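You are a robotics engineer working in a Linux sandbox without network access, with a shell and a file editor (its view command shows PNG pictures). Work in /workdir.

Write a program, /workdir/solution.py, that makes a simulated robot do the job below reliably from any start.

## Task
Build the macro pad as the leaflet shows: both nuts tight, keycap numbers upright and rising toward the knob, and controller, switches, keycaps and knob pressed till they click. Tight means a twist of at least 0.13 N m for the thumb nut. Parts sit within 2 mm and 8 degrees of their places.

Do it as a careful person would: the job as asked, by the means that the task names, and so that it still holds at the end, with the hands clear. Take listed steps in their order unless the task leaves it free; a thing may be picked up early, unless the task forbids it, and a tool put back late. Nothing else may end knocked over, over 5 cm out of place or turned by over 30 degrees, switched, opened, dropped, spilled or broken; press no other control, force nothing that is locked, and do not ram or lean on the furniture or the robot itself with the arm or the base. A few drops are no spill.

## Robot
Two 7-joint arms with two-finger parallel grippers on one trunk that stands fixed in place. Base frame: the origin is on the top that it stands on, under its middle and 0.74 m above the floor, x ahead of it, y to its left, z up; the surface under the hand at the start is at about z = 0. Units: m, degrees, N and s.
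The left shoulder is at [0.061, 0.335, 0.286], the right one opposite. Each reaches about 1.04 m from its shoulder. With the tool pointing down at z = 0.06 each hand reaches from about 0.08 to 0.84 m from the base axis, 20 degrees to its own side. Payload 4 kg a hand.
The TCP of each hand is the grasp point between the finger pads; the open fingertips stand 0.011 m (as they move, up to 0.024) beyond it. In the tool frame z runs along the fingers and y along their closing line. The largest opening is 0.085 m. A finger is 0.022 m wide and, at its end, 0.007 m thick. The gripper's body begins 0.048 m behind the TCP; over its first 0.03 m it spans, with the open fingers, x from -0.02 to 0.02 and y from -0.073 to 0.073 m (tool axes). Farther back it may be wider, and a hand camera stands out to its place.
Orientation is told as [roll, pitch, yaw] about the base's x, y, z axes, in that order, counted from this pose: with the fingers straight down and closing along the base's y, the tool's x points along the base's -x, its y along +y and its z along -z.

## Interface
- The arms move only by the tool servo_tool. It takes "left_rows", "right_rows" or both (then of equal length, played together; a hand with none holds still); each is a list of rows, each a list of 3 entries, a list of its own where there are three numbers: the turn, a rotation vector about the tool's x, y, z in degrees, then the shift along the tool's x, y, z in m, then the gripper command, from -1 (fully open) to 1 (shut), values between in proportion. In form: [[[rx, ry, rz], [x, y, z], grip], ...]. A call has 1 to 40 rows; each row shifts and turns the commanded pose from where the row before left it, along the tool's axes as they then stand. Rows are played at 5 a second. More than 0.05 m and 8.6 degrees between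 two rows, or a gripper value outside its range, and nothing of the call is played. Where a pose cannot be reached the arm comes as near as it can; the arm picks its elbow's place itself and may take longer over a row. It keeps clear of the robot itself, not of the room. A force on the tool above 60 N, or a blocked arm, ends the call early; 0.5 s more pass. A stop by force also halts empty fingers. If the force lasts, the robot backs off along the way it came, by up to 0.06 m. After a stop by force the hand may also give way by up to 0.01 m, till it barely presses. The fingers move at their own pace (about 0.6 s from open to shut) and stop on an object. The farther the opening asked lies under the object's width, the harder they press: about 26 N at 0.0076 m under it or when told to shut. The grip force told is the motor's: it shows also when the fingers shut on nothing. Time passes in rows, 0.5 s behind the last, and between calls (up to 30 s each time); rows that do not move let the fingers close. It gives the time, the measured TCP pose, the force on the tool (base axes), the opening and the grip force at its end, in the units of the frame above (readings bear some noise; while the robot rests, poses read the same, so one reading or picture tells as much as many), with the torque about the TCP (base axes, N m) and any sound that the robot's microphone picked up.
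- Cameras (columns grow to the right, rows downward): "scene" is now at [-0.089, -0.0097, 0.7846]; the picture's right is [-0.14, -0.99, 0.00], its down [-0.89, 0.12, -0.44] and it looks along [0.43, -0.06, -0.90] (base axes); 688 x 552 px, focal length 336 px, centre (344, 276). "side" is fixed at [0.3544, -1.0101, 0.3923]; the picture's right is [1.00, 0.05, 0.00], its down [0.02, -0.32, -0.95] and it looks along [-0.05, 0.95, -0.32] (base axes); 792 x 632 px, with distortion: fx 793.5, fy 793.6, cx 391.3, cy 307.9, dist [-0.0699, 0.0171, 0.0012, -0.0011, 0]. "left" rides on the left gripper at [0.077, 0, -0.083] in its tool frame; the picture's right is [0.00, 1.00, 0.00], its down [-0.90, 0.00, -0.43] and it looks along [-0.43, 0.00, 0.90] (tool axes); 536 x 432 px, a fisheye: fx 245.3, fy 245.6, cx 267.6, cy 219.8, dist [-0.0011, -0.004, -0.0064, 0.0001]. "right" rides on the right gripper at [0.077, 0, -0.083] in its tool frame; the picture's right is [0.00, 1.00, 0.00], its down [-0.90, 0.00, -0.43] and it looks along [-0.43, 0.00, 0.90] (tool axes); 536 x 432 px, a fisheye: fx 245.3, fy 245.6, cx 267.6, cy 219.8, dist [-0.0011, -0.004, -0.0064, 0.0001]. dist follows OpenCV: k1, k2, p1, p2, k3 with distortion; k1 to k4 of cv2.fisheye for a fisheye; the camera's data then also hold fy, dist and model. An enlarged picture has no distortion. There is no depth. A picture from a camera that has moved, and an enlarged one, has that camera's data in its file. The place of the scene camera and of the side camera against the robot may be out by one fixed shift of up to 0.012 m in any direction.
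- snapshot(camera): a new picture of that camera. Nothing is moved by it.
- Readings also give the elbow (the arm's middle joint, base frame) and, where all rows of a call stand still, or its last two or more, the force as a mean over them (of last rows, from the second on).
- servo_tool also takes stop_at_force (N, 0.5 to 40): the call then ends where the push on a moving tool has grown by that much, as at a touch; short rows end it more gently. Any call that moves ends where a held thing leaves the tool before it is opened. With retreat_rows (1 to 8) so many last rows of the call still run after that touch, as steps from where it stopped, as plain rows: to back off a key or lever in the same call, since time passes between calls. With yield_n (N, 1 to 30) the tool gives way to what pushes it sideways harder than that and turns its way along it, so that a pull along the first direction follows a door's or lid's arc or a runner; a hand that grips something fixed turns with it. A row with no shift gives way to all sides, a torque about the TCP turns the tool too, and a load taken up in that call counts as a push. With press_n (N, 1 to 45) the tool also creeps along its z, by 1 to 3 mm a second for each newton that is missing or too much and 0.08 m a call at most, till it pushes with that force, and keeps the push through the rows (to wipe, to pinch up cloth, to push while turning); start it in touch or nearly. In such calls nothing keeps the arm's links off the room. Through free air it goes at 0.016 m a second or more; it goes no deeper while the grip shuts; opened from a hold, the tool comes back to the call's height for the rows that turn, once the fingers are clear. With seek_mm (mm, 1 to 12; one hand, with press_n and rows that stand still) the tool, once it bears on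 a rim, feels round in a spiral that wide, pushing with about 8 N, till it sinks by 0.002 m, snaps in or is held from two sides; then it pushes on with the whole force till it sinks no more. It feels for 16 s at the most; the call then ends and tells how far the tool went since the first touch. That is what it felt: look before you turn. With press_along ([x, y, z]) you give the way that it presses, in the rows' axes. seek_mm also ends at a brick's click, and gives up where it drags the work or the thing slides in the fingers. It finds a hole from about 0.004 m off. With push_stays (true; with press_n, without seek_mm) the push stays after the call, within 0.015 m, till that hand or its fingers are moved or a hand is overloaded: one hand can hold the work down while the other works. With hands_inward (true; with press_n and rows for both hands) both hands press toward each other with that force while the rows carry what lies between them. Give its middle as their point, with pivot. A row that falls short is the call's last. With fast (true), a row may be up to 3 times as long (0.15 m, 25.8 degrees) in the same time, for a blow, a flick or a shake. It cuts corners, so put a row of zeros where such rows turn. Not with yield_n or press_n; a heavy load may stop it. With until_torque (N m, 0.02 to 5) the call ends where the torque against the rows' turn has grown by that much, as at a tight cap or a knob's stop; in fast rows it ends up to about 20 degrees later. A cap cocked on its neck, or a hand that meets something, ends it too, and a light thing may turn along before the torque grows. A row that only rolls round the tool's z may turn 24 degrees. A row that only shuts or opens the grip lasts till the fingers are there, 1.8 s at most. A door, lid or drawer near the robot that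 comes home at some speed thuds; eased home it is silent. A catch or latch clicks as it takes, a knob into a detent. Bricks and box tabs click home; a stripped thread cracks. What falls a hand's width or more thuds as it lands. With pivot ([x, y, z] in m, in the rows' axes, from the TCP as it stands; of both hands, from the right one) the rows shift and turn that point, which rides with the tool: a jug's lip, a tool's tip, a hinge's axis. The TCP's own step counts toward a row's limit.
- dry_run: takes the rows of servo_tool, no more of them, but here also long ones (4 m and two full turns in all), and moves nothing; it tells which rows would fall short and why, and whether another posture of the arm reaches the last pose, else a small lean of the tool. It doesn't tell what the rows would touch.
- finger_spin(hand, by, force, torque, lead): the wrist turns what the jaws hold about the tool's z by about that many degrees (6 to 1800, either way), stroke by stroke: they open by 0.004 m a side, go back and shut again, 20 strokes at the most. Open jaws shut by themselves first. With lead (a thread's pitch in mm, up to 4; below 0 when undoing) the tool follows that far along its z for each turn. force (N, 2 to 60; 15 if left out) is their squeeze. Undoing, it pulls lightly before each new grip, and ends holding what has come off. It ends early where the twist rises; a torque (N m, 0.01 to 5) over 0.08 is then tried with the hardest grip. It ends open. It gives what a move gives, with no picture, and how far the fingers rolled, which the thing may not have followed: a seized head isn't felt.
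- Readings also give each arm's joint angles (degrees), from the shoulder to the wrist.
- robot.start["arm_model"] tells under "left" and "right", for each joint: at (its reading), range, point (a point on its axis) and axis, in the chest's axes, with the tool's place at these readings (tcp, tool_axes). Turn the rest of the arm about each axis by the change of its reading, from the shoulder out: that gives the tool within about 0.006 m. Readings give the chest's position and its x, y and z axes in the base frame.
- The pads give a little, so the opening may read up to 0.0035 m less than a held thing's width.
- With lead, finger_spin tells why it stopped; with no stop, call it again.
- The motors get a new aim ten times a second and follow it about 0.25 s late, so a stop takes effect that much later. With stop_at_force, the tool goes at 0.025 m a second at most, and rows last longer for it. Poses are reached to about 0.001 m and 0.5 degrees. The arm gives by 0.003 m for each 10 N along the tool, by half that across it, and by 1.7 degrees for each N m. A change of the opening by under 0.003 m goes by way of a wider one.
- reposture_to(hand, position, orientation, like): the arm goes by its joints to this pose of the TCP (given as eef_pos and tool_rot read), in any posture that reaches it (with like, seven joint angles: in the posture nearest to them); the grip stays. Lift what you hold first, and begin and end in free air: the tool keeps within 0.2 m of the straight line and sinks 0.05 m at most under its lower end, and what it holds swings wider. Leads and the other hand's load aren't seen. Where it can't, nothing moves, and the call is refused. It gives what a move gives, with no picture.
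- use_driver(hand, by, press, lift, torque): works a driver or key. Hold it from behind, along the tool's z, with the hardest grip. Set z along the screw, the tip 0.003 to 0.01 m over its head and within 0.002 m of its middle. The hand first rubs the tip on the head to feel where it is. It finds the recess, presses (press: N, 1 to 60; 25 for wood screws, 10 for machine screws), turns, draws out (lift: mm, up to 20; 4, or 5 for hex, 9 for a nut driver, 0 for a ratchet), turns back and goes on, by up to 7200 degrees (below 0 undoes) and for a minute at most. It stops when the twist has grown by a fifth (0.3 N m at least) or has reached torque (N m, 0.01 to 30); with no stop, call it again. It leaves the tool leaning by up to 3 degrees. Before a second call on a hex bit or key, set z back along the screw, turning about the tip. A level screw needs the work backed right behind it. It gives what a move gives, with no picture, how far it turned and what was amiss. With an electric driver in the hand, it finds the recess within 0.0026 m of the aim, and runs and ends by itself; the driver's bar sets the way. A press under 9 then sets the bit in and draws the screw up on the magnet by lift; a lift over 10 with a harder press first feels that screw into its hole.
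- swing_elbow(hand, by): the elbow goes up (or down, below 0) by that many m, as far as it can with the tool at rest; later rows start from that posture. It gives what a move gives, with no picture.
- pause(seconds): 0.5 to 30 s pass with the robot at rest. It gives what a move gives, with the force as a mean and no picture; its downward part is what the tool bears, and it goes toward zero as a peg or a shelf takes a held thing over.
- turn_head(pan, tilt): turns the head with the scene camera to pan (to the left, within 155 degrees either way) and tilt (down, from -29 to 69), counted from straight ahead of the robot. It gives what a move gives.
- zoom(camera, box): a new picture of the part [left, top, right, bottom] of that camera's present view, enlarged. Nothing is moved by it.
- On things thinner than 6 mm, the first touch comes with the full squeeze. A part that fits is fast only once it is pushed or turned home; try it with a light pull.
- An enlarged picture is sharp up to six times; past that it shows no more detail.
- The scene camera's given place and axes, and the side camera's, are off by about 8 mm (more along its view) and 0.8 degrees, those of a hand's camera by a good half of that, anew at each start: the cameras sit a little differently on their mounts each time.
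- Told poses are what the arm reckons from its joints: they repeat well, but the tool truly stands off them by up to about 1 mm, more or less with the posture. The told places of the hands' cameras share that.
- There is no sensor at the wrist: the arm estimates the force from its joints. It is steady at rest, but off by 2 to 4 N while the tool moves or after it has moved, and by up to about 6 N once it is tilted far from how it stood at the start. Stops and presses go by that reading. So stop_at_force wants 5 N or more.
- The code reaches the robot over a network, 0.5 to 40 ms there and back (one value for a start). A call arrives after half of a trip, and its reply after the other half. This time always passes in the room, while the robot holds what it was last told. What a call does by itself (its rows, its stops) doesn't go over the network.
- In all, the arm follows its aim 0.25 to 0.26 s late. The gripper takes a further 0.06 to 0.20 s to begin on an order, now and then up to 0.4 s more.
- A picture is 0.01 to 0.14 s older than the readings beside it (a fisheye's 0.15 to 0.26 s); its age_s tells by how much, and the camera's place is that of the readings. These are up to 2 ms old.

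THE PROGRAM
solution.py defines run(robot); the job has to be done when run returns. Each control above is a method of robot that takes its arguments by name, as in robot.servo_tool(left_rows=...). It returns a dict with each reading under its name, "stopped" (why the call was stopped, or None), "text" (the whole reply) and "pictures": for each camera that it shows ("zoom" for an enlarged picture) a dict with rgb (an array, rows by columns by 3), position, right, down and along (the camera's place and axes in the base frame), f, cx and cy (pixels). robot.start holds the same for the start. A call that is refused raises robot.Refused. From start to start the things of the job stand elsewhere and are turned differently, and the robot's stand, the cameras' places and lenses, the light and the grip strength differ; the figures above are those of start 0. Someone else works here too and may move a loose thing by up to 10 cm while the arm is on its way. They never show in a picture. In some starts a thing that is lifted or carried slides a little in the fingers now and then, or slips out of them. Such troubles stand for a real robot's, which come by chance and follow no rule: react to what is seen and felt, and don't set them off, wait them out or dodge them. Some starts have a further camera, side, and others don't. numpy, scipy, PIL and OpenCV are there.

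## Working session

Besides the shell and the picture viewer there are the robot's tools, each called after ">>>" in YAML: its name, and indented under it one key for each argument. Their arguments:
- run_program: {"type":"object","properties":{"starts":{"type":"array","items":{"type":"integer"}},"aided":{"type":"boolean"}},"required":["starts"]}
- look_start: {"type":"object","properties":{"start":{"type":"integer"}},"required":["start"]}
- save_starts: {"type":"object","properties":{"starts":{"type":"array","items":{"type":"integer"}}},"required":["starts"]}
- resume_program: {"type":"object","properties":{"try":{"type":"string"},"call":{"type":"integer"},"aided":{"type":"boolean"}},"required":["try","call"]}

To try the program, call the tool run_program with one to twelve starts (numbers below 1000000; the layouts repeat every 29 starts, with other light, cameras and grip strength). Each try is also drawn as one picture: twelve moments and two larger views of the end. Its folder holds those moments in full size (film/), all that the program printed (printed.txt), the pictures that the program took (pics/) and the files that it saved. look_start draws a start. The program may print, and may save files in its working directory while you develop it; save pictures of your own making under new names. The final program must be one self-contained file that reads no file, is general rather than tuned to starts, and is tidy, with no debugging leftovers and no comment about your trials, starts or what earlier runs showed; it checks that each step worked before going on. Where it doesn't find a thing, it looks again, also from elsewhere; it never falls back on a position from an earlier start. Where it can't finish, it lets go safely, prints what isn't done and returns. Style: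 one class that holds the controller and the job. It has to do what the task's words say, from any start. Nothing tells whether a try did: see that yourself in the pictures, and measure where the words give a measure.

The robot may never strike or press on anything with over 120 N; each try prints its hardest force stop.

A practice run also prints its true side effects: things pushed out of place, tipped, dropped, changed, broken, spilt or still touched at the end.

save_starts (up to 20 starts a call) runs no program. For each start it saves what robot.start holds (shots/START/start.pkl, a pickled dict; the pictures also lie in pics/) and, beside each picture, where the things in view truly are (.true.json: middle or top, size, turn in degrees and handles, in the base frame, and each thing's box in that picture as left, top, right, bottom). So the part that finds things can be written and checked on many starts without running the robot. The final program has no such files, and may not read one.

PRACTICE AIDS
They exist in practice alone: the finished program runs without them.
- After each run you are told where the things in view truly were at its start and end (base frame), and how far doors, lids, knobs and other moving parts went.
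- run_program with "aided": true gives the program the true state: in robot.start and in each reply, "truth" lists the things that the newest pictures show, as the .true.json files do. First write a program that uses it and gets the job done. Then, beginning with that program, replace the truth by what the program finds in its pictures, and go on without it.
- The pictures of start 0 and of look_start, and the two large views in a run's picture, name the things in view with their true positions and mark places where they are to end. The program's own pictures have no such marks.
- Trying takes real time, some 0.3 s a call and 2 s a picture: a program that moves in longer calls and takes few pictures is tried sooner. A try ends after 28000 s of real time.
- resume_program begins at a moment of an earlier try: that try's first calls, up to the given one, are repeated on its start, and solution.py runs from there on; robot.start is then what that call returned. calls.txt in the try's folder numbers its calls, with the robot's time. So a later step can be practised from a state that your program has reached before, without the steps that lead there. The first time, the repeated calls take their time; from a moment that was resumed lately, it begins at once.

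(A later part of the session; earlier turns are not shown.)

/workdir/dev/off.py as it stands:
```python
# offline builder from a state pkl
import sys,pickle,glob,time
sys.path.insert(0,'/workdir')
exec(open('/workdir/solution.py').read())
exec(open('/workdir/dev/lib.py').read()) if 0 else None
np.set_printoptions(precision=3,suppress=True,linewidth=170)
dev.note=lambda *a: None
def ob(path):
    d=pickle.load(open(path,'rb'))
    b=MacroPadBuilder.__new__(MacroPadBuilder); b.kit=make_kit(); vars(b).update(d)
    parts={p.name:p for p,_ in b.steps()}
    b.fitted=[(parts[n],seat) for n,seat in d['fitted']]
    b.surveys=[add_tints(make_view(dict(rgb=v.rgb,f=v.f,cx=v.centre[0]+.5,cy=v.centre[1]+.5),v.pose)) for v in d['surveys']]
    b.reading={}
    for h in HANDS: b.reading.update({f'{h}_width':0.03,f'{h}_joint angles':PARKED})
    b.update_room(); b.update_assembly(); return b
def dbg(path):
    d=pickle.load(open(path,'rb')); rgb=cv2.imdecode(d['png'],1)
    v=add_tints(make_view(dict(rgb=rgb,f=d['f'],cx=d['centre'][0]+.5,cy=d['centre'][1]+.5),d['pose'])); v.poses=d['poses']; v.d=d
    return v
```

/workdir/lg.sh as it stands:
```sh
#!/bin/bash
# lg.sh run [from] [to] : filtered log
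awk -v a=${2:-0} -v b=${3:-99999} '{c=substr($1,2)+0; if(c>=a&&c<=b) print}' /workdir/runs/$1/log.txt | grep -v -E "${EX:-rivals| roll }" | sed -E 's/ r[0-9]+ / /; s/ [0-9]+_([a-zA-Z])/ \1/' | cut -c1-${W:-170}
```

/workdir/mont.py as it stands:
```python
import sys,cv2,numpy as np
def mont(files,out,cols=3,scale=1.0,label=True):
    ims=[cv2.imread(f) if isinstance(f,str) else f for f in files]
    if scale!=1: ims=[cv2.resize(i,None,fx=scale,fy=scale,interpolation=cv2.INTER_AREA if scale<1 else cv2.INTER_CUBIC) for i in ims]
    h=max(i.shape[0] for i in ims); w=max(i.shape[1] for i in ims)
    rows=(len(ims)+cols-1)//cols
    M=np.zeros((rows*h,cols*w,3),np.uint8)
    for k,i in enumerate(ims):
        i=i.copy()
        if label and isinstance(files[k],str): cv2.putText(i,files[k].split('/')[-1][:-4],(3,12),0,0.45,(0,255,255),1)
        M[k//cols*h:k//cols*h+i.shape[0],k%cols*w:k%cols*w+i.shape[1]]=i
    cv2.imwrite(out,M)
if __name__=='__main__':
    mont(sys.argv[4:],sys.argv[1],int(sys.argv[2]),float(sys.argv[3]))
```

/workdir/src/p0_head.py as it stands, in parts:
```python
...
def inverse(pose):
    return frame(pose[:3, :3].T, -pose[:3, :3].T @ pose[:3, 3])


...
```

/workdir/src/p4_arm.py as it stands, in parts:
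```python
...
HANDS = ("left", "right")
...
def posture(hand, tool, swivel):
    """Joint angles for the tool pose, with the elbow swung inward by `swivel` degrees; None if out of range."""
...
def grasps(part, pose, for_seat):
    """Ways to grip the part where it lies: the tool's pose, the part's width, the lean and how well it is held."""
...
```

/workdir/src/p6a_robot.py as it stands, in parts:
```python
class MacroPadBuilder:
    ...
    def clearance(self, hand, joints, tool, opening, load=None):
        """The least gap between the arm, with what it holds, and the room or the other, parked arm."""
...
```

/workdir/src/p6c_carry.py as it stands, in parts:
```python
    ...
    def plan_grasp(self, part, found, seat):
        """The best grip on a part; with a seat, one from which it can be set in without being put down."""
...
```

```bash
cd /workdir && cat > /tmp/t.py <<'E'
exec(open('/workdir/dev/off.py').read())
b=ob('runs/028_start0/state_20.pkl'); v=dbg('runs/028_start0/dbg/046_board.pkl'); part=b.kit.board
found=Record(pose=v.poses[0],view=v,edges=0.8,hand='left')
print(b.plan_grasp(part,found,part.seats[0]))
g=list(grasps(part,found.pose,True))[8]
load=Record(part=part,pose=inverse(g.tool)@found.pose,width=g.width)
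tool=b.pad@part.seats[0]@inverse(load.pose); print(tool)
for h in HANDS:
  for sw in (0,15,-15):
    q=posture(h,tool,sw); print(h,q, None if q is None else (b.clearance(h,q,tool,0.044,load),b.clearance(h,q,tool,0.044)))
print(b.pad)
b=ob('runs/028_start16/state_21.pkl'); v=dbg('runs/028_start16/dbg/041_board.pkl')
for g in grasps(b.kit.sockets,v.poses[0],False):
  print(g.tool[:3,3],g.kind)
  for h in HANDS:
    for sw in (0,15,-15,30,-30,50):
      q=posture(h,g.tool,sw); print(h,sw,q, None if q is None else b.clearance(h,q,g.tool,0.03))
E
python3 /tmp/t.py
```

```text
None
[[-0.294 -0.956  0.011  0.135]
 [-0.956  0.294 -0.003 -0.042]
 [ 0.    -0.012 -1.     0.036]
 [ 0.     0.     0.     1.   ]]
left [ 79.091  35.275   0.    119.436   1.394  24.982  26.774] (np.float64(-0.006030846675729531), np.float64(-0.006030846675729531))
left [ 96.789  37.603  24.772 119.436 -30.746  28.757  57.875] (np.float64(-0.006030846675729531), np.float64(-0.006030846675729531))
left [ 61.392  37.603 -24.772 119.436  32.83   29.359  -3.62 ] (np.float64(-0.006030846675729531), np.float64(-0.006030846675729531))
right None None
right [  96.709   33.292   27.545  133.896  -42.39    21.088 -139.859] (np.float64(-0.006030846675729531), np.float64(-0.006030846675729531))
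right [ 55.586  33.292 -27.545 133.896  44.97   22.023 130.91 ] (np.float64(-0.006030846675729531), np.float64(-0.006030846675729531))
[[-0.294  0.956 -0.     0.135]
 [-0.956 -0.294  0.    -0.042]
 [ 0.     0.     1.    -0.   ]
 [ 0.     0.     0.     1.   ]]
[0.344 0.454 0.032] (0, -178.72274261858018, np.float64(-18.908313721512602), 0)
left 0 None None
left 15 None None
left -15 None None
left 30 None None
left -30 None None
left 50 None None
right 0 None None
right 15 None None
right -15 None None
right 30 None None
right -30 None None
right 50 None None
[0.344 0.454 0.032] (0, 1.2772573814198296, np.float64(18.908313721512613), 0)
left 0 None None
left 15 None None
left -15 None None
left 30 None None
left -30 None None
left 50 None None
right 0 None None
right 15 None None
right -15 None None
right 30 None None
right -30 None None
right 50 None None
```

```bash
cd /workdir && ./lg.sh 028_start13 427 490 | cut -c1-130 | tail -16; echo; grep -h -E "press|heard" runs/028_start{1,2,3,13}/log.txt | awk '{ if ($4=="press") printf "%s(%s) ", $6, $5; else printf "[%s] ", $7}' | fold -w 200; echo; grep -h -A1 "seated" runs/028_start*/log.txt | grep " off " | awk '{print $7}' | tr -d ']' | sort -n | tr '\n' ' ' | fold -w 200
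```

```text
c458 t595 shut 0.013 30.800 (-0.300 -1.100 -1.400)
c463 t599 held 0.717 [0.03 0.65 0.99] [0.09 -2.14 0.24] 0.013
c463 t599 seating 0.066 0.002 0.043 [60 26 0 118 1 37 -151] 178.765
c463 t599 via [29 35 4 98 26 55 -139]
c467 t603 held 0.777 [0.04 -0.02 0.30] [-0.18 -0.19 -0.12] 0.013
c471 t606 held 0.791 [0.09 0.05 0.22] [0.02 0.22 0.09] 0.013
c471 t606 pad 0.706 [-0.79 -0.30 0.26] [242.4 63.5 0.3] yaw 90.2 tilt 0.1
c476 t611 set in None [-0.11 -0.07 2.30] (-0.600 -1.600 -1.000)
c478 t612 held 0.734 [0.20 -0.17 0.08] [-0.11 0.89 -0.09] 0.013
c478 t612 off [0.09 0.18 2.53] 1.016 0.188
c483 t618 TEXT servo_tool (heard: snap)
c483 t618 press 24 -0.723 (-1.200 2.200 15.500)
c487 t621 pad 0.748 [0.14 -0.26 0.08] [242.6 63.3 0.4] yaw 90.0 tilt 0.1
c487 t621 seated 0.564 [0.4 0.3 0.8] yaw -0.4 tilt 0.4
c487 t621 off [0.38 0.30 0.79] 0.352 0.364
c487 t621 ===== 6 switch

[snap)] 0.635(24) [snap)] -0.466(24) [snap)] -0.813(24) [snap)] -0.725(24) [snap)] -0.944(24) [snap)] -0.932(24) [pop)] [snap)] -0.437(24) [snap)] -0.654(24) [snap)] -0.155(24) [snap)] 0.020(24) [snap
)] -0.616(24) -0.679(24) -0.677(24) [snap)] -0.306(24) [snap)] -0.415(24) -0.559(24) -0.315(24) [snap)] 0.010(24) [snap)] -1.406(24) [snap)] 0.427(24) [snap)] -0.518(24) [snap)] 0.197(24) [snap)] -0.7
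93(24) [snap)] -0.550(24) [snap)] -0.415(24) [snap)] -0.241(24) [snap)] 0.182(24) [snap)] -0.061(24) [snap)] -0.124(24) -0.448(24) [snap)] -0.269(24) [snap)] -0.182(24) [snap)] 0.020(24) [snap)] -0.81
9(24) [snap)] -0.298(24) [snap)] -0.192(24) [snap)] -0.283(24) [snap)] -0.544(24) [snap)] -0.084(24) [pop)] [snap)] 0.804(24) [snap)] 0.670(24) [snap)] -0.624(24) [snap)] 0.402(24) [snap)] 0.350(24) 0
.375(24) 0.523(24) [snap)] 0.390(24) [snap)] -0.723(24) [snap)] -0.681(24) [snap)] -0.820(24) [snap)] -0.138(24) [pop)] [snap)] -0.231(24) [snap)] -0.586(24) [snap)] -0.085(24) -0.553(24) [snap)] -0.4
23(24) [snap)] -0.137(24) [snap)] -0.560(24) [snap)] -0.618(24) [snap)] -0.524(24) [snap)] -0.304(24) [pop)] 
-1.28 -1.17 -1.12 -0.33 -0.29 -0.28 -0.27 -0.19 -0.16 -0.16 -0.13 -0.12 -0.11 -0.10 -0.06 -0.04 0.01 0.01 0.03 0.12 0.13 0.19 0.22 0.23 0.23 0.23 0.25 0.27 0.28 0.28 0.35 0.35 0.36 0.37 0.42 0.42 0.44
 0.46 0.52 0.52 0.53 0.57 0.57 0.58 0.58 0.61 0.62 0.66 0.72 0.72 0.74 0.77 0.77 0.78 0.79 0.79 0.79 0.80 0.80 0.83 0.86 0.86 0.86 0.88 0.89 0.89 0.90 0.92 0.98 0.98 1.01 1.03 1.03 1.07 1.10 1.10 1.12
 1.12 1.12 1.12 1.13 1.17 1.18 1.18 1.18 1.22 1.24 1.28 1.28 1.29 1.30 1.32 1.33 1.33 1.37 1.38 1.39 1.42 1.42 1.43 1.45 1.50 1.54 1.58 1.58 1.66 1.77 1.84 1.84 1.86 1.98 2.04 2.13 4.78 
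```

```bash
cd /workdir && for s in 1 3 13; do echo "-- $s"; grep -B4 -A7 "pop" runs/028_start$s/log.txt | sed -E 's/ r[0-9]+ / /' | cut -c1-125; done
```

```text
-- 1
c779 t947 779_held 0.706 [0.03 -0.02 -0.15] [0.00 0.15 0.02] 0.015
c779 t947 off [-0.03 0.24 4.52] 0.169 0.039
c784 t953 TEXT servo_tool (heard: snap)
c784 t953 press 24 -0.932 (0.100 3.300 12.400)
c785 t954 TEXT servo_tool (heard: pop)
c788 t956 788_pad 0.702 [-0.03 0.46 -0.41] [290.7 -4.8 -0.1] yaw -85.5 tilt 0.0
c788 t956 788_seated 0.579 [0.4 -0.2 1.6] yaw 0.2 tilt 1.4
c788 t956 off [0.37 -0.17 1.58] 1.399 0.212
c792 t961 TEXT servo_tool (heard: snap)
c792 t961 press 24 -0.437 (-0.100 3.200 12.700)
c796 t964 796_pad 0.696 [-0.21 -0.34 0.15] [290.5 -5.2 0.1] yaw -85.5 tilt 0.0
c796 t964 796_seated 0.598 [0.3 0.0 0.9] yaw 0.1 tilt 1.2
-- 3
c809 t1030 809_pad 0.725 [0.10 0.15 -0.15] [243.0 -37.8 -0.7] yaw -86.6 tilt 0.2
c811 t1033 set in None [0.50 -0.49 3.29] (0.300 0.200 3.300)
c813 t1034 813_held 0.731 [0.01 -0.25 -0.31] [-0.40 0.88 -0.26] 0.014
c813 t1034 off [0.39 0.29 3.32] 1.171 0.040
c814 t1036 TEXT servo_tool (heard: pop)
c818 t1040 TEXT servo_tool (heard: snap)
c818 t1040 press 24 0.804 (-3.500 5.800 19.000)
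c822 t1044 822_pad 0.700 [-0.21 -0.04 0.11] [242.8 -37.8 -0.6] yaw -86.6 tilt 0.1
c822 t1044 822_seated 0.549 [-0.2 0.1 1.2] yaw -0.3 tilt 0.9
c822 t1044 off [-0.20 0.09 1.18] 0.922 0.339
c822 t1044 ===== 10 switch
c826 t1048 826_switch 0.774 0.678 0.806 [437.5 256.4 7.9] yaw -10.2 tilt 30.6
-- 13
c605 t768 605_held 0.612 [0.45 0.28 -0.08] [-0.38 0.30 -0.21] 0.015
c605 t768 off [-0.35 0.35 4.37] 0.730 0.134
c611 t775 TEXT servo_tool (heard: snap)
c611 t775 press 24 -0.138 (1.200 3.000 18.700)
c612 t776 TEXT servo_tool (heard: pop)
c615 t778 615_pad 0.725 [0.07 0.04 -0.11] [242.4 64.8 -0.2] yaw 89.5 tilt 0.2
c615 t778 615_seated 0.530 [-0.4 -0.0 1.8] yaw -0.1 tilt 0.2
c615 t778 off [-0.37 -0.02 1.84] 0.182 0.088
c622 t786 TEXT servo_tool (heard: snap)
c622 t786 press 24 -0.231 (-2.200 2.400 18.000)
c626 t789 626_pad 0.718 [-0.01 0.01 -0.06] [242.3 64.8 -0.3] yaw 89.5 tilt 0.3
c626 t789 626_seated 0.569 [0.0 0.0 0.7] yaw -0.3 tilt 1.8
--
c1118 t1418 grasp right (172.500 -180.696 55 0) 4.000 0.792 4.842 8.050 0.033 [32 60 -0 74 -27 95 157]
c1122 t1425 1122_close 0.422 [248.8 -12.5 34.7] yaw 89.5 tilt 91.8
c1125 t1428 down stopped in row 5 (right [0.66 -0.32 3.79] (0.200 -4.500 3.300)
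c1126 t1430 shut 0.000 24.700 (-0.100 -2.700 1.700)
c1127 t1431 TEXT servo_tool (heard: pop)
c1133 t1437 1133_knob 0.201 0.857 0.656 [235.2 -13.2 10.8] yaw 89.3 tilt 88.8
c1134 t1437 1134_knob 0.276 0.750 0.608 [244.2 -3.8 31.7] yaw 94.5 tilt 85.6
c1135 t1437 1135_knob 0.246 0.854 0.661 [243.9 55.2 31.9] yaw 137.9 tilt 91.2
c1140 t1449 1140_knob 0.318 0.700 0.511 [171.7 569.7 32.2] yaw -111.6 tilt 89.9
c1141 t1449 1141_knob 0.275 0.675 0.496 [266.6 568.6 32.1] yaw 116.8 tilt 90.2
c1146 t1460 1146_knob 0.199 0.541 0.393 [510.5 -28.7 18.7] yaw 65.7 tilt 89.0
c1147 t1460 1147_knob 0.317 0.663 0.527 [527.8 69.2 0.8] yaw -1.7 tilt 1.3
```

```bash
cd /workdir && ./lg.sh 028_start3 745 822 | cut -c1-125; python3 mont.py /tmp/m.jpg 3 0.8 runs/028_start3/dbg/{809_pad,813_held,822_pad}.jpg
```

```text
c745 t937 held 0.718 [0.20 0.27 -0.59] [-4.25 0.08 -5.00] 0.016
c755 t948 switch 0.724 0.702 0.725 [318.1 -10.8 8.4] yaw 123.4 tilt 31.6
c755 t948 grasp left (0 213.366 32 0) 2.000 0.778 0.227 0.997 0.019 [28 42 0 97 -32 62 139]
c760 t962 close 0.698 [318.5 -10.2 8.7] yaw 123.4 tilt 30.9
c762 t965 down None [0.20 -0.15 -0.15] (-1.000 0.900 0.100)
c763 t966 shut 0.015 42.000 (-0.600 0.100 1.700)
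c768 t970 held 0.715 [-0.11 -0.18 0.33] [-8.66 -1.80 -0.13] 0.015
c770 t972 via [63 37 3 93 21 60 91]
c781 t989 switch 0.769 0.774 0.825 [331.6 -7.9 8.5] yaw -86.2 tilt 31.7
c781 t989 grasp left (0 3.837 32 0) 2.000 0.779 0.311 1.131 0.019 [79 31 0 122 59 38 -134]
c785 t1006 close 0.661 [330.8 -8.0 8.5] yaw -86.3 tilt 31.2
c787 t1009 down None [-0.93 0.39 0.45] (0.300 2.000 2.200)
c788 t1010 shut 0.014 41.700 (1.400 1.700 3.200)
c793 t1013 held 0.689 [0.34 -1.19 0.24] [-6.38 -0.73 -0.28] 0.014
c793 t1013 seating 0.130 0.003 0.040 [60 35 0 100 -6 49 -149] 173.422
c793 t1013 via [66 28 1 105 14 54 -136]
c797 t1019 held 0.564 [1.02 -0.06 0.33] [-1.94 -0.64 -0.26] 0.014
c801 t1024 held 0.668 [-0.20 0.01 0.06] [7.48 0.30 3.40] 0.014
c801 t1024 pad 0.717 [-0.78 -0.75 -0.45] [242.7 -37.8 -0.5] yaw -86.6 tilt 0.2
c801 t1024 seating 0.142 0.002 0.042 [81 36 25 102 -19 49 -143] 177.633
c805 t1027 held 0.766 [-0.12 0.77 0.11] [-4.87 -0.17 -2.69] 0.014
c805 t1027 pad 0.745 [0.18 -0.09 -0.10] [242.9 -37.9 -0.6] yaw -86.6 tilt 0.2
c805 t1027 seating 0.028 0.002 0.040 [61 35 0 100 -5 50 -151] 173.852
c809 t1030 held 0.801 [0.06 0.30 0.08] [-0.15 0.20 -0.18] 0.014
c809 t1030 pad 0.725 [0.10 0.15 -0.15] [243.0 -37.8 -0.7] yaw -86.6 tilt 0.2
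c811 t1033 set in None [0.50 -0.49 3.29] (0.300 0.200 3.300)
c813 t1034 held 0.731 [0.01 -0.25 -0.31] [-0.40 0.88 -0.26] 0.014
c813 t1034 off [0.39 0.29 3.32] 1.171 0.040
c814 t1036 TEXT servo_tool (heard: pop)
c818 t1040 TEXT servo_tool (heard: snap)
c818 t1040 press 24 0.804 (-3.500 5.800 19.000)
c822 t1044 pad 0.700 [-0.21 -0.04 0.11] [242.8 -37.8 -0.6] yaw -86.6 tilt 0.1
c822 t1044 seated 0.549 [-0.2 0.1 1.2] yaw -0.3 tilt 0.9
c822 t1044 off [-0.20 0.09 1.18] 0.922 0.339
c822 t1044 ===== 10 switch
```

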